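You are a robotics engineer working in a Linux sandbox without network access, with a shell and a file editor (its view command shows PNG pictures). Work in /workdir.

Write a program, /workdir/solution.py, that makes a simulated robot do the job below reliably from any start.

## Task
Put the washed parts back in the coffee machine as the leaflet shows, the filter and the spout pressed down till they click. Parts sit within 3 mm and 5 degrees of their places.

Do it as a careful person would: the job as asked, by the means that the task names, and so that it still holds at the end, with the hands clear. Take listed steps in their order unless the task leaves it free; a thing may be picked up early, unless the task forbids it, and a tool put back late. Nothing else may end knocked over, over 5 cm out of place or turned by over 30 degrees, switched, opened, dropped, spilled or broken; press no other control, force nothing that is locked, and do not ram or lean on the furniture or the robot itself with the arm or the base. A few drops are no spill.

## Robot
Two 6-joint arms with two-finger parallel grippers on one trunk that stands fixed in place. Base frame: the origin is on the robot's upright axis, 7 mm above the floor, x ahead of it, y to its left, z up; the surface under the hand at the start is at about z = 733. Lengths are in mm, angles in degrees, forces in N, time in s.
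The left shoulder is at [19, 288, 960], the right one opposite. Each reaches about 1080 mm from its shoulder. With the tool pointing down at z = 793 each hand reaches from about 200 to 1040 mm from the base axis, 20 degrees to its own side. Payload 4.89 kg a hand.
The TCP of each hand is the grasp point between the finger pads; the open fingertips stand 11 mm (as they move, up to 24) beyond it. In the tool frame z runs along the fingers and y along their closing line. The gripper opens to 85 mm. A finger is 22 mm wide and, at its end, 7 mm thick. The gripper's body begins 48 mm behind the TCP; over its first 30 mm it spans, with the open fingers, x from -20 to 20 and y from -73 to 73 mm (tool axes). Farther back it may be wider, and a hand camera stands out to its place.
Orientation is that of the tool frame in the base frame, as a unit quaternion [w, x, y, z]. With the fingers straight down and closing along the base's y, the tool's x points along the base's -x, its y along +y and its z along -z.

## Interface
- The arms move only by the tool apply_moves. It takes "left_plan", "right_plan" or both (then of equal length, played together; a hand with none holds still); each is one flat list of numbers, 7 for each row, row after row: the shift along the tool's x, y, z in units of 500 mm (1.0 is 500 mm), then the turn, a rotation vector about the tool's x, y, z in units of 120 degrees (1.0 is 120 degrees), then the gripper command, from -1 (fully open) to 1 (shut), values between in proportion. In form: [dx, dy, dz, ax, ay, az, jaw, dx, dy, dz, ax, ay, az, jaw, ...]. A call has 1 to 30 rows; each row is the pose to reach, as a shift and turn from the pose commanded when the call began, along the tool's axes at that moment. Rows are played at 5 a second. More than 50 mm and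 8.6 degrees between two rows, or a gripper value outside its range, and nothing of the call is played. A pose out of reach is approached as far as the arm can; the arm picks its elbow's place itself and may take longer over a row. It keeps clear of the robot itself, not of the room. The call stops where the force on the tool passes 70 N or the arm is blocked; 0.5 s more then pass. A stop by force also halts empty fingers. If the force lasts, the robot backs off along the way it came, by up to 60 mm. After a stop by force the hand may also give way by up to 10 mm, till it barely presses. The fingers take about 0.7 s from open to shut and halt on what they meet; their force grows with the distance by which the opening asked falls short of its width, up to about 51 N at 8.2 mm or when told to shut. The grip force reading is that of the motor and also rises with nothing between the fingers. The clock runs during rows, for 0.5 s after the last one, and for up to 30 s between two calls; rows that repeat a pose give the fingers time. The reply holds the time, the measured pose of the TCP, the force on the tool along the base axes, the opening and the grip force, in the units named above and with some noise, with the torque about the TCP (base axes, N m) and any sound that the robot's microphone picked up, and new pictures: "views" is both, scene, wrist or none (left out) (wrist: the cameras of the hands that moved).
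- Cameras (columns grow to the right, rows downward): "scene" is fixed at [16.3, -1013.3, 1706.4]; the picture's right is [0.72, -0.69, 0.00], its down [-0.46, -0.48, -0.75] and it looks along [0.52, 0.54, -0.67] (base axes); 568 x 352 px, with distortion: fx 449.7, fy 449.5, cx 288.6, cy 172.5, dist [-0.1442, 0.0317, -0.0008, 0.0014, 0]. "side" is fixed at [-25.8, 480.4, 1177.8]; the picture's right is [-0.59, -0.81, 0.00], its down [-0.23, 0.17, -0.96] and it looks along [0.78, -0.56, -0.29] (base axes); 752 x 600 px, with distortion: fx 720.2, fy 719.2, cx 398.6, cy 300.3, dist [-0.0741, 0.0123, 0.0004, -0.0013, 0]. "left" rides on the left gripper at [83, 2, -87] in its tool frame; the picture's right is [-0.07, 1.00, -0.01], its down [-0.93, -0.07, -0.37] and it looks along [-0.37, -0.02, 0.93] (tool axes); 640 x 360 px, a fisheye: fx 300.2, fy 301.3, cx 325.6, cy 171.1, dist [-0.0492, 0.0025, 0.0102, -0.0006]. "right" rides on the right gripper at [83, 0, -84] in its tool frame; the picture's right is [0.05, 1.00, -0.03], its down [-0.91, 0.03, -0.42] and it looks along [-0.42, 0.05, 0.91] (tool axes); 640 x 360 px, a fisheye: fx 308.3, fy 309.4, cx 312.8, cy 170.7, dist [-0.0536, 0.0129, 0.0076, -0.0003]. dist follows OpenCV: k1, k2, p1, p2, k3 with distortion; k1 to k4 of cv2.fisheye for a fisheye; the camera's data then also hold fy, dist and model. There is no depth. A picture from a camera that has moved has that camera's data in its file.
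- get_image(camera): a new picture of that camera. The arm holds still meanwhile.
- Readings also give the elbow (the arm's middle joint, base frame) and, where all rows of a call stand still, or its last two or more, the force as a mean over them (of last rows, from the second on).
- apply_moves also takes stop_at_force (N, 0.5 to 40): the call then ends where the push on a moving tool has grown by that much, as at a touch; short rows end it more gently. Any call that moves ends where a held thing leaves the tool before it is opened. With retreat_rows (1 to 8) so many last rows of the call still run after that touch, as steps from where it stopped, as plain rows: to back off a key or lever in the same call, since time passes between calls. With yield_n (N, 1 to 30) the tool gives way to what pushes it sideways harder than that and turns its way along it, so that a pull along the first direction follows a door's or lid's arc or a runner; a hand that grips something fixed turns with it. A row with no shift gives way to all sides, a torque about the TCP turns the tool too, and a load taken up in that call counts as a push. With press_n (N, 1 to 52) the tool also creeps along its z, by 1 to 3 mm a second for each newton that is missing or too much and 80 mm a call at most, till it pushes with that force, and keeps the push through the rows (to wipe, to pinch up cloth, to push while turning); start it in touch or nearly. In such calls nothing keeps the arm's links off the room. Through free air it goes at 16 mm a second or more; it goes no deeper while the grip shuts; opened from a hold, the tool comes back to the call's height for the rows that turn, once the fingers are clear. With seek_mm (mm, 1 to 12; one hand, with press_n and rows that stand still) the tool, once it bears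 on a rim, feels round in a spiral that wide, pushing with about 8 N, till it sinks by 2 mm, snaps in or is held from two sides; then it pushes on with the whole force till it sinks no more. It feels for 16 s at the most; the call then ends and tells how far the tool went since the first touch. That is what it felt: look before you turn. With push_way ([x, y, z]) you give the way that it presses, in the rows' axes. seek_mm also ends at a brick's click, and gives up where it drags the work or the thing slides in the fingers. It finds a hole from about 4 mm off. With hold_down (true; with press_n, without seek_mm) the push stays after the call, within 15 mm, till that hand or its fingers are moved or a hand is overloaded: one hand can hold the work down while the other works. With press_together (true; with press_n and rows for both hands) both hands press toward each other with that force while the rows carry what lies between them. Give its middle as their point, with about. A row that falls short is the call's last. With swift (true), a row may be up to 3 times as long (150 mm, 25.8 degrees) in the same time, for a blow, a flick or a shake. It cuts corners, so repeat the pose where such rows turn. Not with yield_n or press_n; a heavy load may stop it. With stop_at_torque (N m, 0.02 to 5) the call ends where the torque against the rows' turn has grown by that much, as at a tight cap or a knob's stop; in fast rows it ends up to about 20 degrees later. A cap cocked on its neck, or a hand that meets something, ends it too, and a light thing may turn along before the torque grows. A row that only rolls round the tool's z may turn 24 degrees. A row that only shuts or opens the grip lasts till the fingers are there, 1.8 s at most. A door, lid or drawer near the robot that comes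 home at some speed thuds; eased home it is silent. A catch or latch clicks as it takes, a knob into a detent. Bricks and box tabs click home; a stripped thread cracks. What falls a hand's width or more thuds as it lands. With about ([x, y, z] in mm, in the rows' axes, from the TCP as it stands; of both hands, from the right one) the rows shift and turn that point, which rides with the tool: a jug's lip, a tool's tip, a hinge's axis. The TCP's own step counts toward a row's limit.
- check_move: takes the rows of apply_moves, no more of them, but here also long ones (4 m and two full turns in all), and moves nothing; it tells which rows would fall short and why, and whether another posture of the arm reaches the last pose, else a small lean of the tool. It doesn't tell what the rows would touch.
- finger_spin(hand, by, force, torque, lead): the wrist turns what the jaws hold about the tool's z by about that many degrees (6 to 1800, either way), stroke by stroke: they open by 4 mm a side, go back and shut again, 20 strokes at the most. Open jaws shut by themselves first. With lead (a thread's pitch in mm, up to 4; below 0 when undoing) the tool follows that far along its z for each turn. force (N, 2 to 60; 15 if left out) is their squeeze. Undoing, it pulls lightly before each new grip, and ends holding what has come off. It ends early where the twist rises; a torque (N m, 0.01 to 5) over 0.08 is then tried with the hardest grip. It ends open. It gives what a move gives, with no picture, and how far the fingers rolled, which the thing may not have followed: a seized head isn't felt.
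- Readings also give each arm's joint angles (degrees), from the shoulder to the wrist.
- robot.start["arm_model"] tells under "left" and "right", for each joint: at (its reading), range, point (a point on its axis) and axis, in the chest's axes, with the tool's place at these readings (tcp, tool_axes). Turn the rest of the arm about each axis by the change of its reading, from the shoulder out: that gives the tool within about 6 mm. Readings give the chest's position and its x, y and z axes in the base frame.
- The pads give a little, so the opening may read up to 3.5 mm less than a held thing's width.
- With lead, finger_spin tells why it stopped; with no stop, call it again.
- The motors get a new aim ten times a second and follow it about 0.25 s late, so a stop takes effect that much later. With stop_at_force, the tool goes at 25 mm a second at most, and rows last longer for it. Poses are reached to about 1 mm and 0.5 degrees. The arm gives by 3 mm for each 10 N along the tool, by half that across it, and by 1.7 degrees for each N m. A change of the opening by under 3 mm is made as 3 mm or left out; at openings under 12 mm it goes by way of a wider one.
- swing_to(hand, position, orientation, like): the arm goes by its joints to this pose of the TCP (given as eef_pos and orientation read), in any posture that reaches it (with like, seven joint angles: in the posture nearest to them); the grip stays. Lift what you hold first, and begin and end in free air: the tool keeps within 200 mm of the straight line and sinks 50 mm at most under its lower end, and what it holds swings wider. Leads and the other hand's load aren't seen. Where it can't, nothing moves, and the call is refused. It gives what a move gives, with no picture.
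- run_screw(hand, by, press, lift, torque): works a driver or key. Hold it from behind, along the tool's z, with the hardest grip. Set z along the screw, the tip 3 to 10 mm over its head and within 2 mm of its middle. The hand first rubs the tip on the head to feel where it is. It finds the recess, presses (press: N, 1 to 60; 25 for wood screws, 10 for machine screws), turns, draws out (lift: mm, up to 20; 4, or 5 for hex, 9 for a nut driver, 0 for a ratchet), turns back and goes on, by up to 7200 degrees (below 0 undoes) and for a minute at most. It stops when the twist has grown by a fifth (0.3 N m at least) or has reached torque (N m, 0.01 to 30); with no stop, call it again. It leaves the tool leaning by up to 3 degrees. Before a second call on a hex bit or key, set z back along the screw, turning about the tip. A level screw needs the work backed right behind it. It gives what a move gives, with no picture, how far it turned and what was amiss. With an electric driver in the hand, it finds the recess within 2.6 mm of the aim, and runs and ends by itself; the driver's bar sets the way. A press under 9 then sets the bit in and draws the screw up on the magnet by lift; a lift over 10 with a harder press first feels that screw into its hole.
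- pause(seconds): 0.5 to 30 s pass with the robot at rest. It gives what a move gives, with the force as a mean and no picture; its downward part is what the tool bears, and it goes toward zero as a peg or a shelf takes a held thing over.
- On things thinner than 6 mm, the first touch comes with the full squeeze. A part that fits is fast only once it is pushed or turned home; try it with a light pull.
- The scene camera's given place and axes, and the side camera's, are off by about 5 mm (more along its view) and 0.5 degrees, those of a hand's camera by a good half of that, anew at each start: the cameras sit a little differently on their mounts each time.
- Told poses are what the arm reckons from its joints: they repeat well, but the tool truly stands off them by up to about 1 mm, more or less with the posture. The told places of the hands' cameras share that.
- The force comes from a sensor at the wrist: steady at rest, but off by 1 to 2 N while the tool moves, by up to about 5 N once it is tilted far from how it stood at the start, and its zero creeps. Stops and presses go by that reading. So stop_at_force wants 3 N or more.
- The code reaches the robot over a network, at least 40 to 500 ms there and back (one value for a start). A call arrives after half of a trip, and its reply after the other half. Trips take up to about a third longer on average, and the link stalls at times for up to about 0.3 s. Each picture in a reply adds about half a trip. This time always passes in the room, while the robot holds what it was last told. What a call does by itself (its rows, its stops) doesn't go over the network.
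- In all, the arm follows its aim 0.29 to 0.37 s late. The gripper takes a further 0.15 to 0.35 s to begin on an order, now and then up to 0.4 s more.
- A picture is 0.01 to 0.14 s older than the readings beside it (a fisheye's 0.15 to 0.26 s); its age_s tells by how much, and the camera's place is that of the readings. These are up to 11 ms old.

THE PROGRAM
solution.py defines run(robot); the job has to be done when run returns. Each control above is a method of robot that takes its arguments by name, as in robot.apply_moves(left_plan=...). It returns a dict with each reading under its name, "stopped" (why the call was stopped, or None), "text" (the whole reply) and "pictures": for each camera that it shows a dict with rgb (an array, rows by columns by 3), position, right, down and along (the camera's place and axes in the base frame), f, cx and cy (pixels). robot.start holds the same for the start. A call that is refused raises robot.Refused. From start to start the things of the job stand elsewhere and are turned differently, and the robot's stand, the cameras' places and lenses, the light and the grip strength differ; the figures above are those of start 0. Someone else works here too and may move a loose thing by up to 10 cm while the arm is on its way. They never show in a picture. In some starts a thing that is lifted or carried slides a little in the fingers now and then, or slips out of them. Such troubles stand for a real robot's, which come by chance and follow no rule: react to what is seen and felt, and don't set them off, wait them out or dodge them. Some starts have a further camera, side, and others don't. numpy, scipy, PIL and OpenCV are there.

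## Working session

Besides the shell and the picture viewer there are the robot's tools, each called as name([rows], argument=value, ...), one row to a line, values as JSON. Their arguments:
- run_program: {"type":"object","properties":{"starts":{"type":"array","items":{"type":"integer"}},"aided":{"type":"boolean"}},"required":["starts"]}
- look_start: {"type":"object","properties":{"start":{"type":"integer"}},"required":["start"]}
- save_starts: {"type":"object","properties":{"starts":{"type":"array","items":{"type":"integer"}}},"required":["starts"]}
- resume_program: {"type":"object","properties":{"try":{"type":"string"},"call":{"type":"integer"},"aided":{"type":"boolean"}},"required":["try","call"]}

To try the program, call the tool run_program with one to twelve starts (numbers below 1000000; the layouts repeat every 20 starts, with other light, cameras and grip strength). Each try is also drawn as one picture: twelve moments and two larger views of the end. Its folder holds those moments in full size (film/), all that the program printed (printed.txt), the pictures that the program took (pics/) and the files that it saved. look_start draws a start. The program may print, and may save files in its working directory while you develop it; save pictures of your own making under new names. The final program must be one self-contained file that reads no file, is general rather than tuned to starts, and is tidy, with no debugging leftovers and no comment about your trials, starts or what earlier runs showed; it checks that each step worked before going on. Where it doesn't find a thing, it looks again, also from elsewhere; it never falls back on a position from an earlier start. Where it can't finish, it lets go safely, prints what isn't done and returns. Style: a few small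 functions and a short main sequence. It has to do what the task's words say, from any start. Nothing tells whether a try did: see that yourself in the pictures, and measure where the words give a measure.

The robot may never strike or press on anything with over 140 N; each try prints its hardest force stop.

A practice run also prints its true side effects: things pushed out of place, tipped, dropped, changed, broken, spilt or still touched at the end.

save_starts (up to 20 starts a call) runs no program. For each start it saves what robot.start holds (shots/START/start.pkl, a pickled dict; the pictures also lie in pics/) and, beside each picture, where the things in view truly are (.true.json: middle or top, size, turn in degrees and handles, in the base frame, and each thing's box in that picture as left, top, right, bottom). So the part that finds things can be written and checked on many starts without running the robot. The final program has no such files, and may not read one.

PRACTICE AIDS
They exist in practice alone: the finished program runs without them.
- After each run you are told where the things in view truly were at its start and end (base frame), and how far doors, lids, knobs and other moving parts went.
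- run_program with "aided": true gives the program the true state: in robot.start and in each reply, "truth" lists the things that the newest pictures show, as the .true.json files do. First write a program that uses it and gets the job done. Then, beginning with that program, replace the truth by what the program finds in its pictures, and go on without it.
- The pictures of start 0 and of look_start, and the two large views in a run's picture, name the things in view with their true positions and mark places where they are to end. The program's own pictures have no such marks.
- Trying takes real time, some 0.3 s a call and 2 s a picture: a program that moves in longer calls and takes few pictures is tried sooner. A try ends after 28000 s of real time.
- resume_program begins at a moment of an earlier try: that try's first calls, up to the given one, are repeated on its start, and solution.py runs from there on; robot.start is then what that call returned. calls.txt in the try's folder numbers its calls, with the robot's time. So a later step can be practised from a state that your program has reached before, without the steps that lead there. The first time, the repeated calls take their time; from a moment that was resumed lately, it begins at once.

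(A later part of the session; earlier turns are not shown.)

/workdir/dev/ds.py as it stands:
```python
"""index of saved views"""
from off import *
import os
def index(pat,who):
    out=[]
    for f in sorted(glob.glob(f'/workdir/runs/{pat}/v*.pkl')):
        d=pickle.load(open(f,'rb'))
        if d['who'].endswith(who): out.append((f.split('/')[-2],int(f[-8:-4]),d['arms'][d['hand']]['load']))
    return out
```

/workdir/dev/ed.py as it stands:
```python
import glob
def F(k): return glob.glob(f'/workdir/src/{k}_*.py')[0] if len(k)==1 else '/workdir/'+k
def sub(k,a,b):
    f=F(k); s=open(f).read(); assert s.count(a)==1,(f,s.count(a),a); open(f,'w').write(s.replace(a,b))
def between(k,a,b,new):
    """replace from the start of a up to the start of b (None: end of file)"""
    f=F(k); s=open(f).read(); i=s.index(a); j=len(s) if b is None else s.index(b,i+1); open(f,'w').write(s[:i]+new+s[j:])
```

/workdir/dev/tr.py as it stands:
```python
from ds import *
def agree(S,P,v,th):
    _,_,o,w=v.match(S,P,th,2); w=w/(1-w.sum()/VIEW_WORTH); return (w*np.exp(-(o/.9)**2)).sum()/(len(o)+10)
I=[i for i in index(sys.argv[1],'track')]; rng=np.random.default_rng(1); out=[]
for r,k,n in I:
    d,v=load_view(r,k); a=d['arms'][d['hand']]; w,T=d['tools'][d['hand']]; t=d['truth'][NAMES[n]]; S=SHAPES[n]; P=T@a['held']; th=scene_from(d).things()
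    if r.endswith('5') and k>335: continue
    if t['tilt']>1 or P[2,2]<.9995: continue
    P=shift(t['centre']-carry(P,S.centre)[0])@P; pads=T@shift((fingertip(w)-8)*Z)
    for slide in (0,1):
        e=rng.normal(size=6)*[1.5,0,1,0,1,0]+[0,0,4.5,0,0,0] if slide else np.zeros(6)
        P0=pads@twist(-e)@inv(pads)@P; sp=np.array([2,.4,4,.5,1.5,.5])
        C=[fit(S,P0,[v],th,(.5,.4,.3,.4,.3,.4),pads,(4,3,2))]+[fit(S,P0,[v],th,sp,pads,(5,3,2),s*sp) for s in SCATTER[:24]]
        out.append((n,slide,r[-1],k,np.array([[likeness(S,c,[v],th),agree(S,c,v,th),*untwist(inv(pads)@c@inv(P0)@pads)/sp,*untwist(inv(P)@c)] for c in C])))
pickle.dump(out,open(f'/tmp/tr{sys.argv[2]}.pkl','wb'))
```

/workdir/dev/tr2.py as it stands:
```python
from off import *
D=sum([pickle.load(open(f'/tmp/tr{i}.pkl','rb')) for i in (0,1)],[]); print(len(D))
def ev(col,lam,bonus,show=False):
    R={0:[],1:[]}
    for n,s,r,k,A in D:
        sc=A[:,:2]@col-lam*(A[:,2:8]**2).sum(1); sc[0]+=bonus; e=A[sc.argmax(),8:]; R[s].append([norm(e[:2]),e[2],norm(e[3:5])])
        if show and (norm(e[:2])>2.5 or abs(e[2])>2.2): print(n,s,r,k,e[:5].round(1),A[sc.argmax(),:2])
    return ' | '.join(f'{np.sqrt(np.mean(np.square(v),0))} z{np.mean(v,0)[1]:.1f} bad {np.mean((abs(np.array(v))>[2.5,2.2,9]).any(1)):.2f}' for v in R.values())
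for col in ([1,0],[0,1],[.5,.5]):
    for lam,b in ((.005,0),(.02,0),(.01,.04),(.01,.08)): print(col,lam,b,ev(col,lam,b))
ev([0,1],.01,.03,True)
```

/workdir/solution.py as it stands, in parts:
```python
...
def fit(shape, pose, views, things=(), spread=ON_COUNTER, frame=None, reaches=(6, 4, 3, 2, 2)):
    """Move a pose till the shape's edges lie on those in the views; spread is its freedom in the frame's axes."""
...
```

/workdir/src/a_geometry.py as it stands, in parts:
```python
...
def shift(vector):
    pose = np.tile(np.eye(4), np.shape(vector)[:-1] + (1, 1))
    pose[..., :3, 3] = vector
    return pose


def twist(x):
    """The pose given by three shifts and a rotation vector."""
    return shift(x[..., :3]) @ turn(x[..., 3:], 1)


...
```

```bash
cd /workdir/dev; python3 - <<'E'
from ed import *
between('dev/tr.py',"    for slide in","        out.append",'''    pads=shift(pads[:3,3])
    for slide in (0,1):
        e=np.r_[T[:3,0]*rng.normal()*.6-Z*rng.uniform(2.5,7),T[:3,1]*rng.normal()*.8] if slide else np.zeros(6)
        P0=pads@twist(-e)@inv(pads)@P; sp=np.array([.6,.6,10,.7,.7,.5])
        C=[fit(S,P0,[v],th,(.5,.5,.3,.3,.3,.4),pads,(4,3,2))]+[fit(S,P0,[v],th,sp,pads,(4,3,2),np.array([0,0,-z,0,0,0])) for z in np.arange(0,12,1.5)]
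''')
E
export OMP_NUM_THREADS=1; (python3 tr.py '018_start[04]' 0 & python3 tr.py '018_start[56]' 1; wait); sed -i 's/ev(\[0,1\],.01,.03,True)/ev([1,0],.01,.04,True)/' tr2.py; python3 tr2.py
```

```text
200
[1, 0] 0.005 0 [0.23 1.2  0.11] z-0.3 bad 0.07 | [0.93 1.77 0.73] z0.4 bad 0.16
[1, 0] 0.02 0 [0.23 1.2  0.11] z-0.3 bad 0.07 | [0.92 1.8  0.73] z0.4 bad 0.17
[1, 0] 0.01 0.04 [0.2  1.12 0.09] z-0.3 bad 0.07 | [0.93 1.82 0.73] z0.4 bad 0.17
[1, 0] 0.01 0.08 [0.17 1.05 0.07] z-0.2 bad 0.07 | [0.93 2.49 0.73] z1.1 bad 0.24
[0, 1] 0.005 0 [0.25 1.7  0.11] z-0.6 bad 0.11 | [0.91 1.86 0.72] z0.1 bad 0.19
[0, 1] 0.02 0 [0.25 1.7  0.11] z-0.6 bad 0.11 | [0.91 1.82 0.72] z0.3 bad 0.19
[0, 1] 0.01 0.04 [0.21 1.47 0.09] z-0.5 bad 0.10 | [0.91 2.09 0.72] z0.3 bad 0.20
[0, 1] 0.01 0.08 [0.19 1.12 0.08] z-0.3 bad 0.06 | [0.92 2.76 0.72] z1.0 bad 0.32
[0.5, 0.5] 0.005 0 [0.25 1.26 0.12] z-0.3 bad 0.06 | [0.91 1.71 0.72] z0.2 bad 0.15
[0.5, 0.5] 0.02 0 [0.24 1.23 0.11] z-0.3 bad 0.06 | [0.92 1.66 0.72] z0.4 bad 0.16
[0.5, 0.5] 0.01 0.04 [0.2  1.06 0.09] z-0.2 bad 0.05 | [0.92 1.73 0.72] z0.3 bad 0.15
[0.5, 0.5] 0.01 0.08 [0.18 0.8  0.08] z-0.1 bad 0.04 | [0.91 2.56 0.72] z1.0 bad 0.26
tray 0 0 148 [-0.  -0.  -2.2  0.   0. ] [0.5  0.27]
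tray 1 0 148 [ 0.1 -0.6  4.8 -0.5 -0. ] [0.51 0.29]
tank 1 0 234 [ 0.2 -0.9  2.6 -0.5 -0.1] [0.5  0.23]
tank 1 4 121 [-0.  -2.   3.6 -0.7  0. ] [0.5  0.24]
filter 0 4 156 [ 0.1 -0.  -2.7  0.  -0.1] [0.71 0.48]
whisk 0 4 232 [ 0.  -0.2 -5.8 -0.  -0. ] [0.17 0.2 ]
whisk 1 4 232 [ 0.7 -0.2 -5.2 -0.1 -1.3] [0.24 0.21]
bin 0 5 81 [-0.  -0.  -2.6 -0.   0. ] [0.48 0.35]
tray 1 5 106 [-0.  -0.3  4.3 -0.4 -0. ] [0.39 0.23]
tray 0 5 109 [ 0.1  0.1 -3.5 -0.  -0. ] [0.38 0.24]
tray 1 5 109 [-0.1  0.6  3.4  0.4 -0. ] [0.36 0.28]
jug 1 5 257 [ 0.1  0.   2.3 -0.  -0.2] [0.51 0.31]
jug 1 5 260 [ 0.9  0.   4.9 -0.   0.3] [0.55 0.33]
whisk 1 5 281 [-1.5  0.  -3.3  0.   0.5] [0.29 0.45]
bin 1 6 50 [-0.   0.5  5.5  0.2  0. ] [0.43 0.2 ]
tray 1 6 120 [ 0.2  0.   2.7  0.2 -0. ] [0.51 0.34]
grid 1 6 142 [ 0.   0.8 -2.7  0.4 -0. ] [0.64 0.48]
tank 1 6 167 [ 0.4 -2.5  2.6 -1.4 -0.2] [0.55 0.34]
tank 1 6 210 [ 0.1 -1.8  3.5 -1.  -0. ] [0.53 0.34]
tank 1 6 230 [ 0.1  0.7  3.9  0.4 -0. ] [0.54 0.35]
filter 0 6 247 [ 0.   0.1 -2.4 -0.4 -0. ] [0.57 0.24]
filter 0 6 261 [-0.1 -1.   2.6 -0.4  0.1] [0.69 0.53]
filter 1 6 261 [ 3.  -0.1  4.5 -0.  -1.8] [0.43 0.34]
jug 1 6 315 [ 0.7  0.3  2.8 -0.2  0.5] [0.45 0.21]
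```

```bash
cd /workdir && wc -l src/*.py dev/*.py && cat build.sh
```

```text
   172 src/a_geometry.py
    76 src/b_parts.py
    84 src/c_kinematics.py
   195 src/d_vision.py
   220 src/e_planning.py
   144 src/f_robot.py
   109 src/g_finding.py
   144 src/h_handling.py
    34 src/i_main.py
   133 dev/base.py
    10 dev/d1.py
    16 dev/d2.py
    17 dev/d3.py
     9 dev/d4.py
    14 dev/d5.py
     8 dev/d6.py
    29 dev/d7.py
     9 dev/ds.py
    14 dev/e1.py
    28 dev/e2.py
    42 dev/e3.py
    45 dev/e4.py
    33 dev/e5.py
     7 dev/ed.py
    18 dev/fake.py
    24 dev/fl.py
    24 dev/fm.py
    31 dev/fp.py
   112 dev/geo.py
    50 dev/hooks.py
    35 dev/off.py
    29 dev/p1.py
    16 dev/p2.py
    14 dev/sl.py
     7 dev/stub.py
    10 dev/sv.py
    15 dev/t0.py
    14 dev/t1.py
    16 dev/tr.py
    11 dev/tr2.py
    10 dev/v3.py
    19 dev/v4.py
     4 dev/v5.py
    17 dev/v6.py
    13 dev/viz.py
    14 dev/x1.py
    14 dev/zz.py
  2109 total
#!/bin/bash
cd /workdir; cat src/*.py > solution.py
if [ "$1" != final ]; then cat dev/hooks.py >> solution.py; fi
if [ -n "$2" ]; then cat $2 >> solution.py; fi
python3 -m py_compile solution.py
```

```bash
cd /workdir && cat src/a_geometry.py src/b_parts.py
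```

```text
"""Reassemble the coffee machine: find each part by its edges, plan a grasp, seat it by feel, check it by eye.

Lengths are in mm and angles in degrees; a pose is a 4 x 4 matrix, and most functions take stacks of them.
"""
from dataclasses import dataclass
from functools import lru_cache
from itertools import product
from operator import itemgetter

import cv2
import numpy as np
from numpy.linalg import inv, norm
from scipy import ndimage, sparse
from scipy.sparse.csgraph import dijkstra
from scipy.spatial import ConvexHull
from scipy.spatial.transform import Rotation

X, Y, Z = np.eye(3)
SIDE = {'left': 1, 'right': -1}
OTHER = {'left': 'right', 'right': 'left'}


class Trouble(Exception):
    """A step did not work as planned."""


class Lost(Trouble):
    """A part is no longer where it was."""

    def __init__(self, name, place):
        super().__init__(f'the {name} is not where it was')
        self.name, self.place = name, place


# ---------------------------------------------------------------- geometry

def turn(axis, degrees):
    vectors = np.radians(degrees)[..., None] * np.asarray(axis, float)
    pose = np.tile(np.eye(4), vectors.shape[:-1] + (1, 1))
    pose[..., :3, :3] = Rotation.from_rotvec(vectors.reshape(-1, 3)).as_matrix().reshape(vectors.shape + (3,))
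    return pose


def shift(vector):
    pose = np.tile(np.eye(4), np.shape(vector)[:-1] + (1, 1))
    pose[..., :3, 3] = vector
    return pose


def twist(x):
    """The pose given by three shifts and a rotation vector."""
    return shift(x[..., :3]) @ turn(x[..., 3:], 1)


def untwist(pose):
    return np.r_[pose[:3, 3], Rotation.from_matrix(pose[:3, :3]).as_rotvec(degrees=True)]


def carry(pose, points):
    return points @ np.swapaxes(pose[..., :3, :3], -1, -2) + pose[..., None, :3, 3]


def unit(vector):
    return vector / (norm(vector, axis=-1, keepdims=True) + 1e-12)


def aligned(a, b):
    """The least turn that takes direction a to b."""
    return turn(unit(np.cross(a, b) + 1e-6 * Y), np.degrees(np.arccos(np.clip(a @ b, -1, 1))))


AIR, DARK, LIGHT, COLOUR, GLASS = range(5)


def box(x, y, z, tone):
    """A block; a single number stands for that much to either side."""
    ends = np.array([(-v, v) if np.isscalar(v) else v for v in (x, y, z)], float)
    return False, ends.mean(1), np.ptp(ends, axis=1) / 2, tone


def disc(radius, z, tone, x=0, y=0):
    """An upright cylinder."""
    return True, *box((x - radius, x + radius), (y - radius, y + radius), z, tone)[1:]


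def spaced(half):
    count = int(half / 1.5)
    return ((np.arange(count) + .5) / max(count, 1) * 2 - 1)[:, None] * half


def corner_distance(*outside):
    """The signed distance from a body, given those from its faces, which stand at right angles."""
    return np.sqrt(sum(np.maximum(v, 0) ** 2 for v in outside)) + np.minimum(np.maximum.reduce(outside), 0)


class Shape:
    """Blocks and cylinders, each laid over those before it; those of AIR are hollows. fillets are the radii of
    the outer edges: the upright, the upper and the lower ones."""

    def __init__(self, *pieces, fillets=(0, 0, 0)):
        self.pieces = pieces
        self.round, self.middle, self.half, self.tone = map(np.array, zip(*pieces))
        self.low, self.high = (self.middle - self.half).min(0), (self.middle + self.half).max(0)
        self.centre, self.radius = (self.low + self.high) / 2, norm(self.high - self.low) / 2
        lines = []
        for is_round, middle, half, _ in pieces:
            if is_round:
                ring = turn(Z, spaced(np.pi * half[0])[:, 0] * 57.3 / half[0])
                lines += [(middle + (ring[:, :3, 0] + end * Z) * half, ring[:, :3, 1]) for end in (-1, 1)]
            else:
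                lines += [(middle + np.roll([0, i, j], a) * half + spaced(half[a]) * np.eye(3)[a], np.eye(3)[a])
                          for a, i, j in product(range(3), (-1, 1), (-1, 1))]
        points, along = np.hstack([np.broadcast_arrays(*line) for line in lines])
        across = np.where(abs(along[:, 2:]) > .5, X, Z)
        quarters = np.array([(i * across, j * np.cross(along, across)) for i, j in ((1, 1), (1, -1), (-1, -1), (-1, 1))])
        a, b, c, d = tones = np.array([self.tone_at(points + .05 * way) for way in quarters.sum(1)])
        crease, solid = ~((a == b) & (c == d) | (a == d) & (b == c)), tones != AIR
        self.points, self.along = points[crease], along[crease]
        self.faces = -np.einsum('qn,qknd->knd', solid * (solid.sum(0) == 1), quarters)[:, crease]
        self.fillets = np.take(fillets, self.faces[..., 2:].sum(0).round().astype(int))
        headroom = np.outer((self.tone == AIR) & (self.tone_at(self.middle + (self.half + .1) * Z) == AIR), 40 * Z)
        self.pieces = list(zip(self.round, self.middle + headroom, self.half + headroom, self.tone))

    def piece_distances(self, points):
        for is_round, middle, half, tone in self.pieces:
            x, y, z = (abs(points[..., i] - middle[i]) for i in range(3))
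            out = (np.hypot(x, y) - half[0], z - half[2]) if is_round else (x - half[0], y - half[1], z - half[2])
            yield corner_distance(*out), tone

    def tone_at(self, points):
        tones = np.zeros(len(points), int)
        for distance, tone in self.piece_distances(points):
            tones[distance < 0] = tone
        return tones

    def distance(self, points):
        result = np.inf
        for distance, tone in self.piece_distances(points):
            result = np.minimum(result, distance) if tone else corner_distance(result, -distance)
        return result

    def cast(self, eye, rays):
        """Where each ray first meets something opaque, in ray lengths, and the tone there."""
        start, step = (eye - self.middle) / self.half, rays[:, None] / self.half + 1e-12
        near, far = -start / step - abs(1 / step), -start / step + abs(1 / step)
        square = (step[..., :2] ** 2).sum(-1)
        closest = -(step * start)[..., :2].sum(-1) / square
        chord = np.sqrt(np.maximum(closest ** 2 - ((start[:, :2] ** 2).sum(-1) - 1) / square, 0))
        enter = np.where(self.round, np.maximum(closest - chord, near[..., 2]), near.max(-1))
        leave = np.where(self.round, np.minimum(closest + chord, far[..., 2]), far.min(-1))
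        depth = np.where(self.tone == AIR, leave, enter) + 1e-6
        tones = np.zeros(depth.shape, int)
        for k, tone in enumerate(self.tone):
            tones[(depth > enter[:, k, None]) & (depth < leave[:, k, None]) & (depth > 0)] = tone % GLASS
        depth[tones == AIR] = np.inf
        return depth.min(1), tones[np.arange(len(rays)), depth.argmin(1)]

    def edges(self, eye):
        """Points on the creases and outlines that show from eye, and their directions."""
        facing = abs((self.faces * (eye - self.points)).sum(-1, keepdims=True))
        lines = [(self.points, self.along, self.fillets * (unit((facing[::-1] * self.faces).sum(0)) - self.faces.sum(0)))]
        for is_round, middle, half, tone in self.pieces:
            toward = (eye - middle) * [1, 1, 0]
            if is_round and tone and norm(toward) > half[0]:
                angle = np.degrees(np.arccos(half[0] / norm(toward)))
                lines += [(middle + carry(turn(Z, a), unit(toward) * half) + spaced(half[2]) * Z, Z, 0)
                          for a in (-angle, angle)]
        points, along, rounding = np.hstack([np.broadcast_arrays(*line) for line in lines])
        shown = (1 - self.cast(eye, points - eye)[0]) * norm(points - eye, axis=1) < .7
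        return (points + rounding)[shown], along[shown]


# ---------------------------------------------------------------- the machine and its parts

COUNTER = 740  # its rough height
MACHINE_TOP = np.array([28, 52, 162])  # a bare spot, away from the buttons
SHAPES = dict(
    machine=Shape(
        box((-145.8, 130.8), (0, 134.8), (.5, 21.4), DARK), box(45, (0, 134.8), (21.4, 162), COLOUR),
        box(36, (-113.4, 0), (.5, 11), DARK), box(30.3, (-108.4, -24.2), (6, 11), AIR),
        box((64.6, 124), (8.1, 127.7), (10, 21.4), AIR), disc(8, (9, 10), LIGHT, 94.2, 68),
        box(28.4, (0, 80.5), (21.4, 93), AIR), box(18.7, (0, 39.9), (140.5, 162), AIR),
        box(10.3, (11.5, 28.3), (120, 140.5), AIR), box(19.5, (65.5, 104.5), (132, 162), AIR),
        disc(39.6, (21.4, 29.7), LIGHT, -103, 68), disc(35.6, (21.4, 29.7), AIR, -103, 68),
        disc(11, (20.4, 21.4), LIGHT, -103, 68), box(35, (110.4, 130.3), (161, 162), DARK)),
    leaflet=Shape(box(210, (0, 2), (0, 303.5), LIGHT)),
    bin=Shape(box(27.5, 40, (0, 68), DARK), box(25, 37.7, (3, 68), AIR), box(5.1, (-61, -40), (29, 65), DARK),
              fillets=(4, 1.5, 3)),
    tray=Shape(box(29, 41, (0, 22), DARK), box(26.2, 38.4, (2.5, 22), AIR), fillets=(5, 1.5, 2.5)),
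    grid=Shape(box(25.2, 37.2, (0, 6), DARK), box(29, 41, (6, 15), LIGHT),
               *(box(20, (y - 1.5, y + 1.5), (14, 15), DARK) for y in np.linspace(-30, 30, 9))),
    tank=Shape(box(29, 59, (0, 125), GLASS), box(26.4, 56.4, (4, 125), AIR), disc(6.8, (4, 15.5), DARK),
               fillets=(5, 1.5, 2)),
    filter=Shape(disc(17, (0, 49.5), LIGHT), disc(12, (49.5, 54.5), COLOUR), disc(6.4, (54.5, 108), COLOUR),
                 disc(7.2, (0, 14), AIR), fillets=(0, 1.5, 0)),
    tank_lid=Shape(box(25.3, 55.3, (0, 6), DARK), box(29, 59, (6, 14.6), DARK), fillets=(3, 3.5, 3)),
    jug=Shape(disc(35, (0, 80), LIGHT), disc(32, (4, 80), AIR), box((-68, -35), 6.8, (60, 72.5), DARK),
              box((-68, -55.6), 6.8, (24, 60), DARK), fillets=(2, 0, 2)),
    whisk=Shape(disc(16, (2.2, 6.7), LIGHT), disc(11, (0, 8.3), DARK), disc(6, (8.3, 66), DARK), fillets=(0, 1.5, 0)),
    frother_lid=Shape(disc(31, (0, 5.7), DARK), disc(36, (5.7, 10), DARK), disc(11, (10, 30), LIGHT),
                      fillets=(0, 2, 1)),
    holder=Shape(box(19, 19, (0, 30), LIGHT), box(16.6, 16.6, (3, 30), AIR), box(11, (13.2, 19), (30, 52), LIGHT),
                 fillets=(2, 0, 2)),
    spout=Shape(box(18, 50.4, (20, 42), LIGHT), box(10, (24.2, 40), (0, 20), DARK), disc(7, (0, 20), DARK, 0, -36.7),
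                box(14.8, 47.2, (41, 42), COLOUR), fillets=(3, 3.5, 2.5)))


@dataclass
class Part:
    base: str  # the thing that it sits in
    seat: tuple  # its place, in that thing's frame
    mouth: tuple  # from there to where it just enters its seat
    entry: tuple  # from there to where it is well clear of the machine
    symmetry: int  # how many turns about its upright look alike
    holds: list  # each: x, y, z to which the pads reach, the bearing of their faces, the width between them
    button: tuple = None  # where it is pressed till it clicks


def walls(x, y, z):
    return [(x, 0, z, 90, 3), (-x, 0, z, 90, 3), (0, y, z, 0, 3), (0, -y, z, 0, 3)]


ROUND = 0
PARTS = dict(  # in the leaflet's order
    bin=Part('machine', (0, 39.8, 22), (0, -80, 1.2), (0, -105, 12), 1,
             [(0, -57, 38, 90, 10), (0, 0, 40, 90, 55), (0, 0, 25, 90, 55), *walls(26.3, 38.8, 54)]),
    tray=Part('machine', (0, -66.3, 6), (0, 0, 6), (0, -18, 28), 2,
              [(0, y, z, 90, 58) for y in (0, 25) for z in (10, 16)] + walls(27.6, 39.7, 8)[::2]),
    grid=Part('tray', (0, 0, 16), (0, 0, 6), (0, -18, 28), 2,
              [(0, y, z, 90, 58) for y in (0, 25) for z in (6.5, 12.5)]),
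    tank=Part('machine', (94.3, 67.9, 10), (0, 0, 12), (6, 0, 30), 2,
              [(0, y, z, 90, 58) for y, z in ((0, 100), (0, 116), (30, 65), (0, 25))] + walls(27.7, 57.7, 102)[::2]),
    filter=Part('tank', (0, 0, 4), (0, 0, 12), (0, 0, 136), ROUND,
                [(0, 0, 93, 0, 13), (0, 0, 84, 0, 13), (0, 0, 22, 0, 34)], (0, 0, 108)),
    tank_lid=Part('tank', (0, 0, 119), (0, 0, 6), (14, 0, 28), 2,
                  [(0, y, z, 90, 58) for y in (0, 35) for z in (6.5, 12.5)]),
    jug=Part('machine', (-103, 68, 22), (0, 0, 8), (0, 0, 26), 1,
             [(0, 0, 30, 0, 70), (-54, 0, 50, 0, 14), *((0, 0, 52, bearing, 70) for bearing in range(-60, 61, 20)),
              *((*turn(Z, bearing)[:2, 1] * 33, 60, bearing, 5) for bearing in range(135, 406, 15))]),
    whisk=Part('jug', (0, 0, 4), (0, 0, 12), (0, 0, 90), ROUND,
               [(0, 0, 54, 0, 12), (0, 0, 46, 0, 12), (0, 0, 14, 0, 12)]),
    frother_lid=Part('jug', (0, 0, 74), (0, 0, 6), (0, 0, 26), ROUND, [(0, 0, 12, 0, 22), (0, 0, 13, 0, 72)]),
    holder=Part('machine', (0, 85, 132), (0, 0, 30), (0, 0, 46), 1,
                [(0, 16, 33, 90, 22), (0, 16, 33, 0, 6), (0, 0, 8, 90, 38), (0, 0, 8, 0, 38), (0, 0, 22, 90, 38)]),
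    spout=Part('machine', (0, -12.2, 120), (0, 0, 20), (0, 0, 58), 1,
               [(0, y, z, 90, 36) for y in (-30, -7, 30) for z in (21, 38)], (0, 32, 42)))
```

```bash
cd /workdir && cat src/c_kinematics.py src/d_vision.py
```

```text
# ---------------------------------------------------------------- the robot's body

SHOULDER = np.array([60, 420, 960])
UPPER_ARM, FOREARM, WRIST_SIDE, WRIST_AHEAD, HAND_LENGTH = 425, 392, 134, 100, 242
JOINT_RANGE = np.array([(-120, 120), (-60, 108), (7, 155), (-60, 265), (14, 166), (-171, 171)])
POINTING_DOWN = np.diag([-1., 1, -1, 1])


def mirrored(hand, pose):
    mirror = np.diag([1, SIDE[hand], 1, 1])
    return mirror @ pose @ mirror


def arm_frames(hand, joints):
    """The poses of shoulder, elbow, the wrist's three corners and the tool."""
    q = np.moveaxis(joints, -1, 0)
    frames = [shift(SHOULDER) @ turn(Z, -q[0])]
    for link in (turn(Y, q[1]) @ shift(UPPER_ARM * Z), turn(Y, q[2]) @ shift(FOREARM * Z),
                 turn(Y, -q[3]) @ shift(-WRIST_SIDE * Y), shift(WRIST_AHEAD * X),
                 turn(X, q[4] - 90) @ turn(Z, q[5]) @ shift(-HAND_LENGTH * Z) @ POINTING_DOWN):
        frames.append(frames[-1] @ link)
    return mirrored(hand, np.array(frames))


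def joint_angles(hand, tool):
    """The joint angles that reach a tool pose; nan where none do."""
    pose = mirrored(hand, tool @ POINTING_DOWN)
    x, y, z = np.moveaxis(pose[..., :3, 3] + HAND_LENGTH * pose[..., :3, 2] - SHOULDER, -1, 0)
    with np.errstate(invalid='ignore'):
        bearing = np.arctan2(y, x) + np.arcsin(WRIST_SIDE / np.hypot(x, y))
        wrist = turn(Z, -np.degrees(np.nan_to_num(bearing))) @ pose
        pitch = np.arctan2(wrist[..., 0, 2], wrist[..., 2, 2])
        up = z + WRIST_AHEAD * np.sin(pitch)
        out = np.sqrt(x * x + y * y - WRIST_SIDE ** 2) - WRIST_AHEAD * np.cos(pitch)
        elbow = np.arccos((out ** 2 + up ** 2 - UPPER_ARM ** 2 - FOREARM ** 2) / (2 * UPPER_ARM * FOREARM))
        lift = np.arctan2(out, up) - np.arctan2(FOREARM * np.sin(elbow), UPPER_ARM + FOREARM * np.cos(elbow))
        return np.degrees(np.stack([-bearing, lift, elbow, lift + elbow - pitch, np.arccos(wrist[..., 1, 2]),
                                    np.arctan2(wrist[..., 1, 0], wrist[..., 1, 1])], -1))


def joint_margin(joints):
    return np.nan_to_num(np.minimum(joints - JOINT_RANGE[:, 0], JOINT_RANGE[:, 1] - joints).min(-1), nan=-1)


def fingertip(opening):
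    """How far the fingertips stand beyond the TCP."""
    return np.sqrt(57.5 ** 2 - (opening / 2 - 5.7) ** 2) - 33.3


@lru_cache
def finger_shape(opening):
    """What the fingers hide in a picture."""
    half, tip = opening / 2, fingertip(opening)
    blocks = (12.5, -.5, 14, -38, 1.5), (21, -1, 19, -70, -35), (16, 0, 33, -70, -37)
    return Shape(box(22, 75, (-110, -46), DARK), disc(42, (-330, -100), DARK),
                 *(box(x, (side * (half + inner), side * (half + outer)), (tip + back, tip + front), DARK)
                   for side in (-1, 1) for x, inner, outer, back, front in blocks))


@lru_cache
def hand_balls(opening):
    """Balls (x, y, z, radius) that fill the hand."""
    half, tip = opening / 2, fingertip(opening)
    finger = [(x, half + 3, tip - 3, 3.2) for x in (-8.5, 0, 8.5)]
    finger += [(x, half + 6, tip - z, 6) for x in (-5, 5) for z in (9, 18, 27, 36)]
    finger += [(x, half + 8, tip - 45, 8.5) for x in (-12, 12)] + [(x, half / 2 + 10, -48, 9) for x in (-12, 12)]
    finger += [*np.linspace((0, half + 23, tip - 52, 10), (0, 59 + half / 20, -69 - half / 2, 10), 4)]
    finger += [(0, half + 13, tip - 38, 8), (0, 14, -67, 21), (0, 24, -86, 20), (-44, 8, -96, 18), (-44, 8, -110, 18),
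               (16, 16, -118, 20), (-16, 16, -118, 20)]
    body = [(0, 0, -z, 42) for z in range(140, 300, 30)] + [(80, 0, -100, 28), (52, 0, -118, 14)]
    return np.vstack([finger, np.multiply(finger, [1, -1, 1, 1]), body])


def arm_balls(hand, joints, balls):
    """Middles and radii of balls that fill the arm, and of the given ones that ride with the tool."""
    frames = arm_frames(hand, joints)
    corners = frames[..., None, :3, 3]
    middles, radii = [carry(frames[-1], balls[:, :3])], [balls[:, 3]]
    for k, (first, count, radius) in enumerate(((.4, 4, 75), (.15, 8, 48), (.4, 3, 46), (.3, 2, 42))):
        middles.append(corners[k] + np.linspace(first, 1, count)[:, None] * (corners[k + 1] - corners[k]))
        radii.append(np.full(count, radius))
    return np.concatenate(middles, -2), np.concatenate(radii)


# ---------------------------------------------------------------- seeing

ON_COUNTER = (30, 30, .01, .01, .01, 30)
UPRIGHT = (30, 30, 30, .01, .01, 30)
VIEW_WORTH = 8  # the errors of a view's edges hang together, so all of them count like this many lone points
SCATTER = np.random.default_rng(0).normal(size=(40, 6)) * np.linspace(0, 2, 40)[:, None] ** .5


def sample(image, pixels, kind=cv2.INTER_LINEAR):
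    return cv2.remap(image, pixels.astype(np.float32), None, kind)


def edge_energy(image):
    """Per pixel: the strength of the colour gradient, and its direction as a doubled angle."""
    gx, gy = (cv2.Sobel(image, -1, *order, scale=.125) for order in ((1, 0), (0, 1)))
    xx, xy, yy = (cv2.transform(v, np.ones((1, 3))) for v in (gx * gx, gx * gy, gy * gy))
    return cv2.merge([xx + yy, xx - yy, 2 * xy])


def in_sight(eye, points, things):
    """Which points no thing hides from eye."""
    shown = np.ones(len(points), bool)
    for shape, pose in things:
        start, rays = carry(inv(pose), eye)[0], (points - eye) @ pose[:3, :3]
        near = shown & (norm(np.cross(shape.centre - start, unit(rays)), axis=1) < shape.radius)
        if near.any():
            shown[near] = shape.cast(start, rays[near])[0] > 1 - 1.5 / norm(rays[near], axis=1)
    return shown


class View:
    """A hand camera's picture, with the camera's pose and the shapes of the hands at that moment."""

    def __init__(self, picture, hand, pose, hands):
        self.picture, self.hand, self.pose, self.hands = picture, hand, pose, hands
        self.image = picture['rgb'].astype(np.float32)
        self.noise = 6 * np.percentile(edge_energy(self.image)[20:220, 100:-100, 0], 30) + 1

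    @property
    def eye(self):
        return self.pose[:3, 3]

    def project(self, points):
        lens, local = self.picture, (points - self.eye) @ self.pose[:3, :3]
        off_axis = np.hypot(local[..., 0], local[..., 1]) + 1e-9
        angle = np.arctan2(off_axis, local[..., 2])
        scale = angle * np.polyval([*lens['dist'][::-1], 1], np.minimum(angle, 1.4) ** 2) / off_axis
        return local[..., :2] * scale[..., None] * [lens['f'], lens['fy']] + [lens['cx'], lens['cy']]

    def framed(self, pixels):
        half = np.array(self.image.shape[1::-1]) / 2
        return (abs(pixels - half)[..., 1] < half[1] - 6) & (norm(pixels - half, axis=-1) < half[0] - 25)

    def unhidden(self, points, things):
        shown = self.framed(self.project(points))
        shown[shown] = in_sight(self.eye, points[shown], [*self.hands, *things])
        return shown

    def outline(self, shape, pose, things):
        """A thing's edge points that show here: in the room, in the picture, and their normals in the picture."""
        points, along = shape.edges(inv(pose)[:3] @ self.pose[:, 3])
        shown = self.unhidden(carry(pose, points), things)
        points, further = carry(pose, points[shown]), carry(pose, (points + .1 * along)[shown])
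        pixels = self.project(points)
        return points, pixels, unit(self.project(further) - pixels)[:, ::-1] * [1, -1]

    def match(self, shape, pose, things, reach):
        """For each edge point: how its moving shifts it across its edge, the way to the seen edge, and a weight."""
        points, pixels, normals = self.outline(shape, pose, things)
        if not len(points):
            return points, points, np.zeros(0), np.zeros(0)
        steps = np.arange(-reach - 1.5, reach + 1.6, .5)
        across = pixels[:, None] + steps[:, None] * normals[:, None]
        profile = sum(sample(self.image, across + normals[:, None, ::-1] * [k, -k], cv2.INTER_CUBIC)
                      for k in (-2, -1, 0, 1, 2))
        slope, steps = norm(profile[:, 4:] - profile[:, :-4], axis=-1) / 10, steps[3:-3]
        before, here, after = slope[:, :-2], slope[:, 1:-1], slope[:, 2:]
        merit = (here >= np.maximum(before, after)) * np.sqrt(here) * np.exp(-.85 * (steps / reach) ** 2)
        best = np.arange(len(points)), merit.argmax(1)
        fine = (after - before)[best] / (4 * abs(2 * here - before - after)[best] + 1e-6)
        weights = (merit[best] > 0) * here[best] ** 2 / (here[best] ** 2 + self.noise + 20)
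        pull = np.stack([((self.project(points + .1 * axis) - pixels) * normals).sum(1) * 10 for axis in (X, Y, Z)], 1)
        return points, pull, steps[best[1]] + np.clip(fine, -.5, .5), weights / (1 + weights.sum() / VIEW_WORTH)

    def support(self, shape, pose, things):
        """The share of a thing's edges that the picture bears out, in the direction where it is least, and how many
        of their points show."""
        points, pixels, normals = self.outline(shape, pose, things)
        if not len(points):
            return 0, 0
        tangents = normals[:, ::-1] * [1, -1]
        line = pixels[:, None] + np.arange(-2, 3)[:, None] * tangents[:, None]
        across, along = ((sample(self.image, line + way[:, None]) - sample(self.image, line - way[:, None])) / 2
                         for way in (normals, tangents))
        step, clutter = (across.mean(1) ** 2).sum(1), (along ** 2).sum(2).mean(1)
        weights = (normals @ turn(Z, np.arange(0, 180, 15))[:, :2, 0].T) ** 4 + .005
        return (step / (step + 2 * clutter + .1 * self.noise) @ weights / weights.sum(0)).min(), len(points)


def levers(frame, points, pull):
    """How small shifts and turns of a frame move its points across their edges."""
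    pull = pull @ frame[:3, :3]
    return np.hstack([pull, np.radians(np.cross(carry(inv(frame), points), pull))])


def robust_step(matrix, offsets, weights, reach, sofar, spread):
    """The least-squares step that ignores stray edges and keeps the whole change within about spread."""
    step, prior = np.zeros(len(sofar)), 1 / np.square(spread)
    for scale in reach * np.array([1, .6, .4, .3, .25, .25]):
        weighted = matrix.T * weights / (1 + ((matrix @ step - offsets) / scale) ** 2) ** 2
        step = np.linalg.solve(weighted @ matrix + np.diag(prior), weighted @ offsets - prior * sofar)
    return step


def fit(shape, pose, views, things=(), spread=ON_COUNTER, frame=None, reaches=(6, 4, 3, 2, 2), change=np.zeros(6)):
    """Move a pose till the shape's edges lie on those in the views; spread is its freedom in the frame's axes."""
    frame = shift(carry(pose, shape.centre)[0]) if frame is None else frame
    local = inv(frame) @ pose
    for reach in reaches:
        pose = frame @ twist(change) @ local
        points, pull, offsets, weights = map(np.concatenate, zip(*(v.match(shape, pose, things, reach) for v in views)))
        matrix = levers(frame @ shift(change[:3]), points, pull)
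        change = change + robust_step(matrix, offsets, weights, reach, change, spread)
    return frame @ twist(change) @ local


def likeness(shape, pose, views, things=()):
    """The share of a thing's edges that the views bear out."""
    shares, counts = np.transpose([view.support(shape, pose, things) for view in views])
    return shares @ counts / (counts.sum() + 10)


def calibrate(machine, views, freedom):
    """Fit the machine's pose together with how each camera truly sits on its hand, and correct the views."""
    first, told, change = machine, [camera_pose(view.picture) for view in views], np.zeros(18)
    spread = np.r_[freedom, np.tile([2, 2, 4, .25, .25, .25], 2) * 4]
    for reach in (10, 8, 8, 6, 6, 4, 4, 3, 2, 2):
        rows = []
        for view in views:
            points, pull, offsets, weights = view.match(SHAPES['machine'], machine, (), reach)
            cameras = [-levers(view.pose, points, pull) * (hand == view.hand) for hand in SIDE]
            rows.append((np.hstack([levers(machine, points, pull), *cameras]), offsets, weights))
        change += robust_step(*map(np.concatenate, zip(*rows)), reach, change, spread)
        machine, errors = first @ twist(change[:6]), dict(zip(SIDE, twist(change[6:].reshape(2, 6))))
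        for view, pose in zip(views, told):
            view.pose = pose @ errors[view.hand]
    return machine, errors


class Sweep:
    """Level slices through the space over the counter; an edge shows in a slice where all views agree on it."""
    CELL = 2.5

    def __init__(self, views, frame, half_size):
        self.views, self.frame, self.slices = views, frame, {}
        x, y = np.meshgrid(*(np.arange(-half, half, self.CELL) for half in half_size))
        self.ground = carry(frame, np.stack([x, y, 0 * x], -1)).astype(np.float32)
        self.sparse = cv2.resize(self.ground, None, fx=.25, fy=.25)

    def flattened(self, height):
        """Each view laid flat at that height, with how much it counts at each cell."""
        points, size = self.sparse + height * Z, self.ground.shape[1::-1]
        for view in self.views:
            shown = view.unhidden(points.reshape(-1, 3), ()).reshape(points.shape[:2])
            weight = ndimage.minimum_filter(shown, 3) * ((view.eye - points)[..., 2] / norm(view.eye - points, axis=-1)) ** 4
            yield view, sample(view.image, cv2.resize(view.project(points), size)), cv2.resize(weight.astype(np.float32), size)

    def edges(self, height):
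        if height not in self.slices:
            total, count = 0, .5
            for view, image, weight in self.flattened(height):
                energy = cv2.GaussianBlur(edge_energy(image), None, .8)
                total, count = total + energy[..., 1:] * (weight / (energy[..., 0] + view.noise))[..., None], count + weight
            self.slices[height] = np.pad(np.moveaxis(total, -1, 0) / count, ((0, 0), (120, 120), (120, 120))).astype(np.float32)
        return self.slices[height]

    def candidates(self, shape, rest, yaws, count):
        """The poses at which a shape, lying as in rest, best fits the slices."""
        points, along = shape.edges(inv(rest)[:3] @ [1, 2, 3000, 1])
        slopes = abs(along @ rest[2, :3])
        level = np.flatnonzero(slopes <= max(.3, np.percentile(slopes, 30)))
        level = level[np.linspace(0, len(level) - 1, 70).astype(int)]
        rows, columns = self.ground.shape[:2]
        scores = np.zeros((len(yaws), rows, columns), np.float32)
        for score, pose in zip(scores, turn(Z, yaws) @ rest):
            for (x, y, z), (dx, dy, _) in zip(carry(pose, points[level]), (along[level] @ pose[:3, :3].T).tolist()):
                row, column = round(y / self.CELL) + 120, round(x / self.CELL) + 120
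                cosine, sine = self.edges(4 * round(z / 4))[:, row:row + rows, column:column + columns]
                score += cv2.addWeighted(cosine, dy * dy - dx * dx, sine, -2 * dx * dy, 0)
        peaks = np.argwhere((scores == ndimage.maximum_filter(scores, (5, 9, 9), mode='wrap')) & (scores > .4 * scores.max()))
        peaks = peaks[np.argsort(-scores[tuple(peaks.T)])[:count]]
        return [shift(self.ground[row, column] - self.frame[:3, 3]) @ self.frame @ turn(Z, yaws[k]) @ rest
                for k, row, column in peaks]
```

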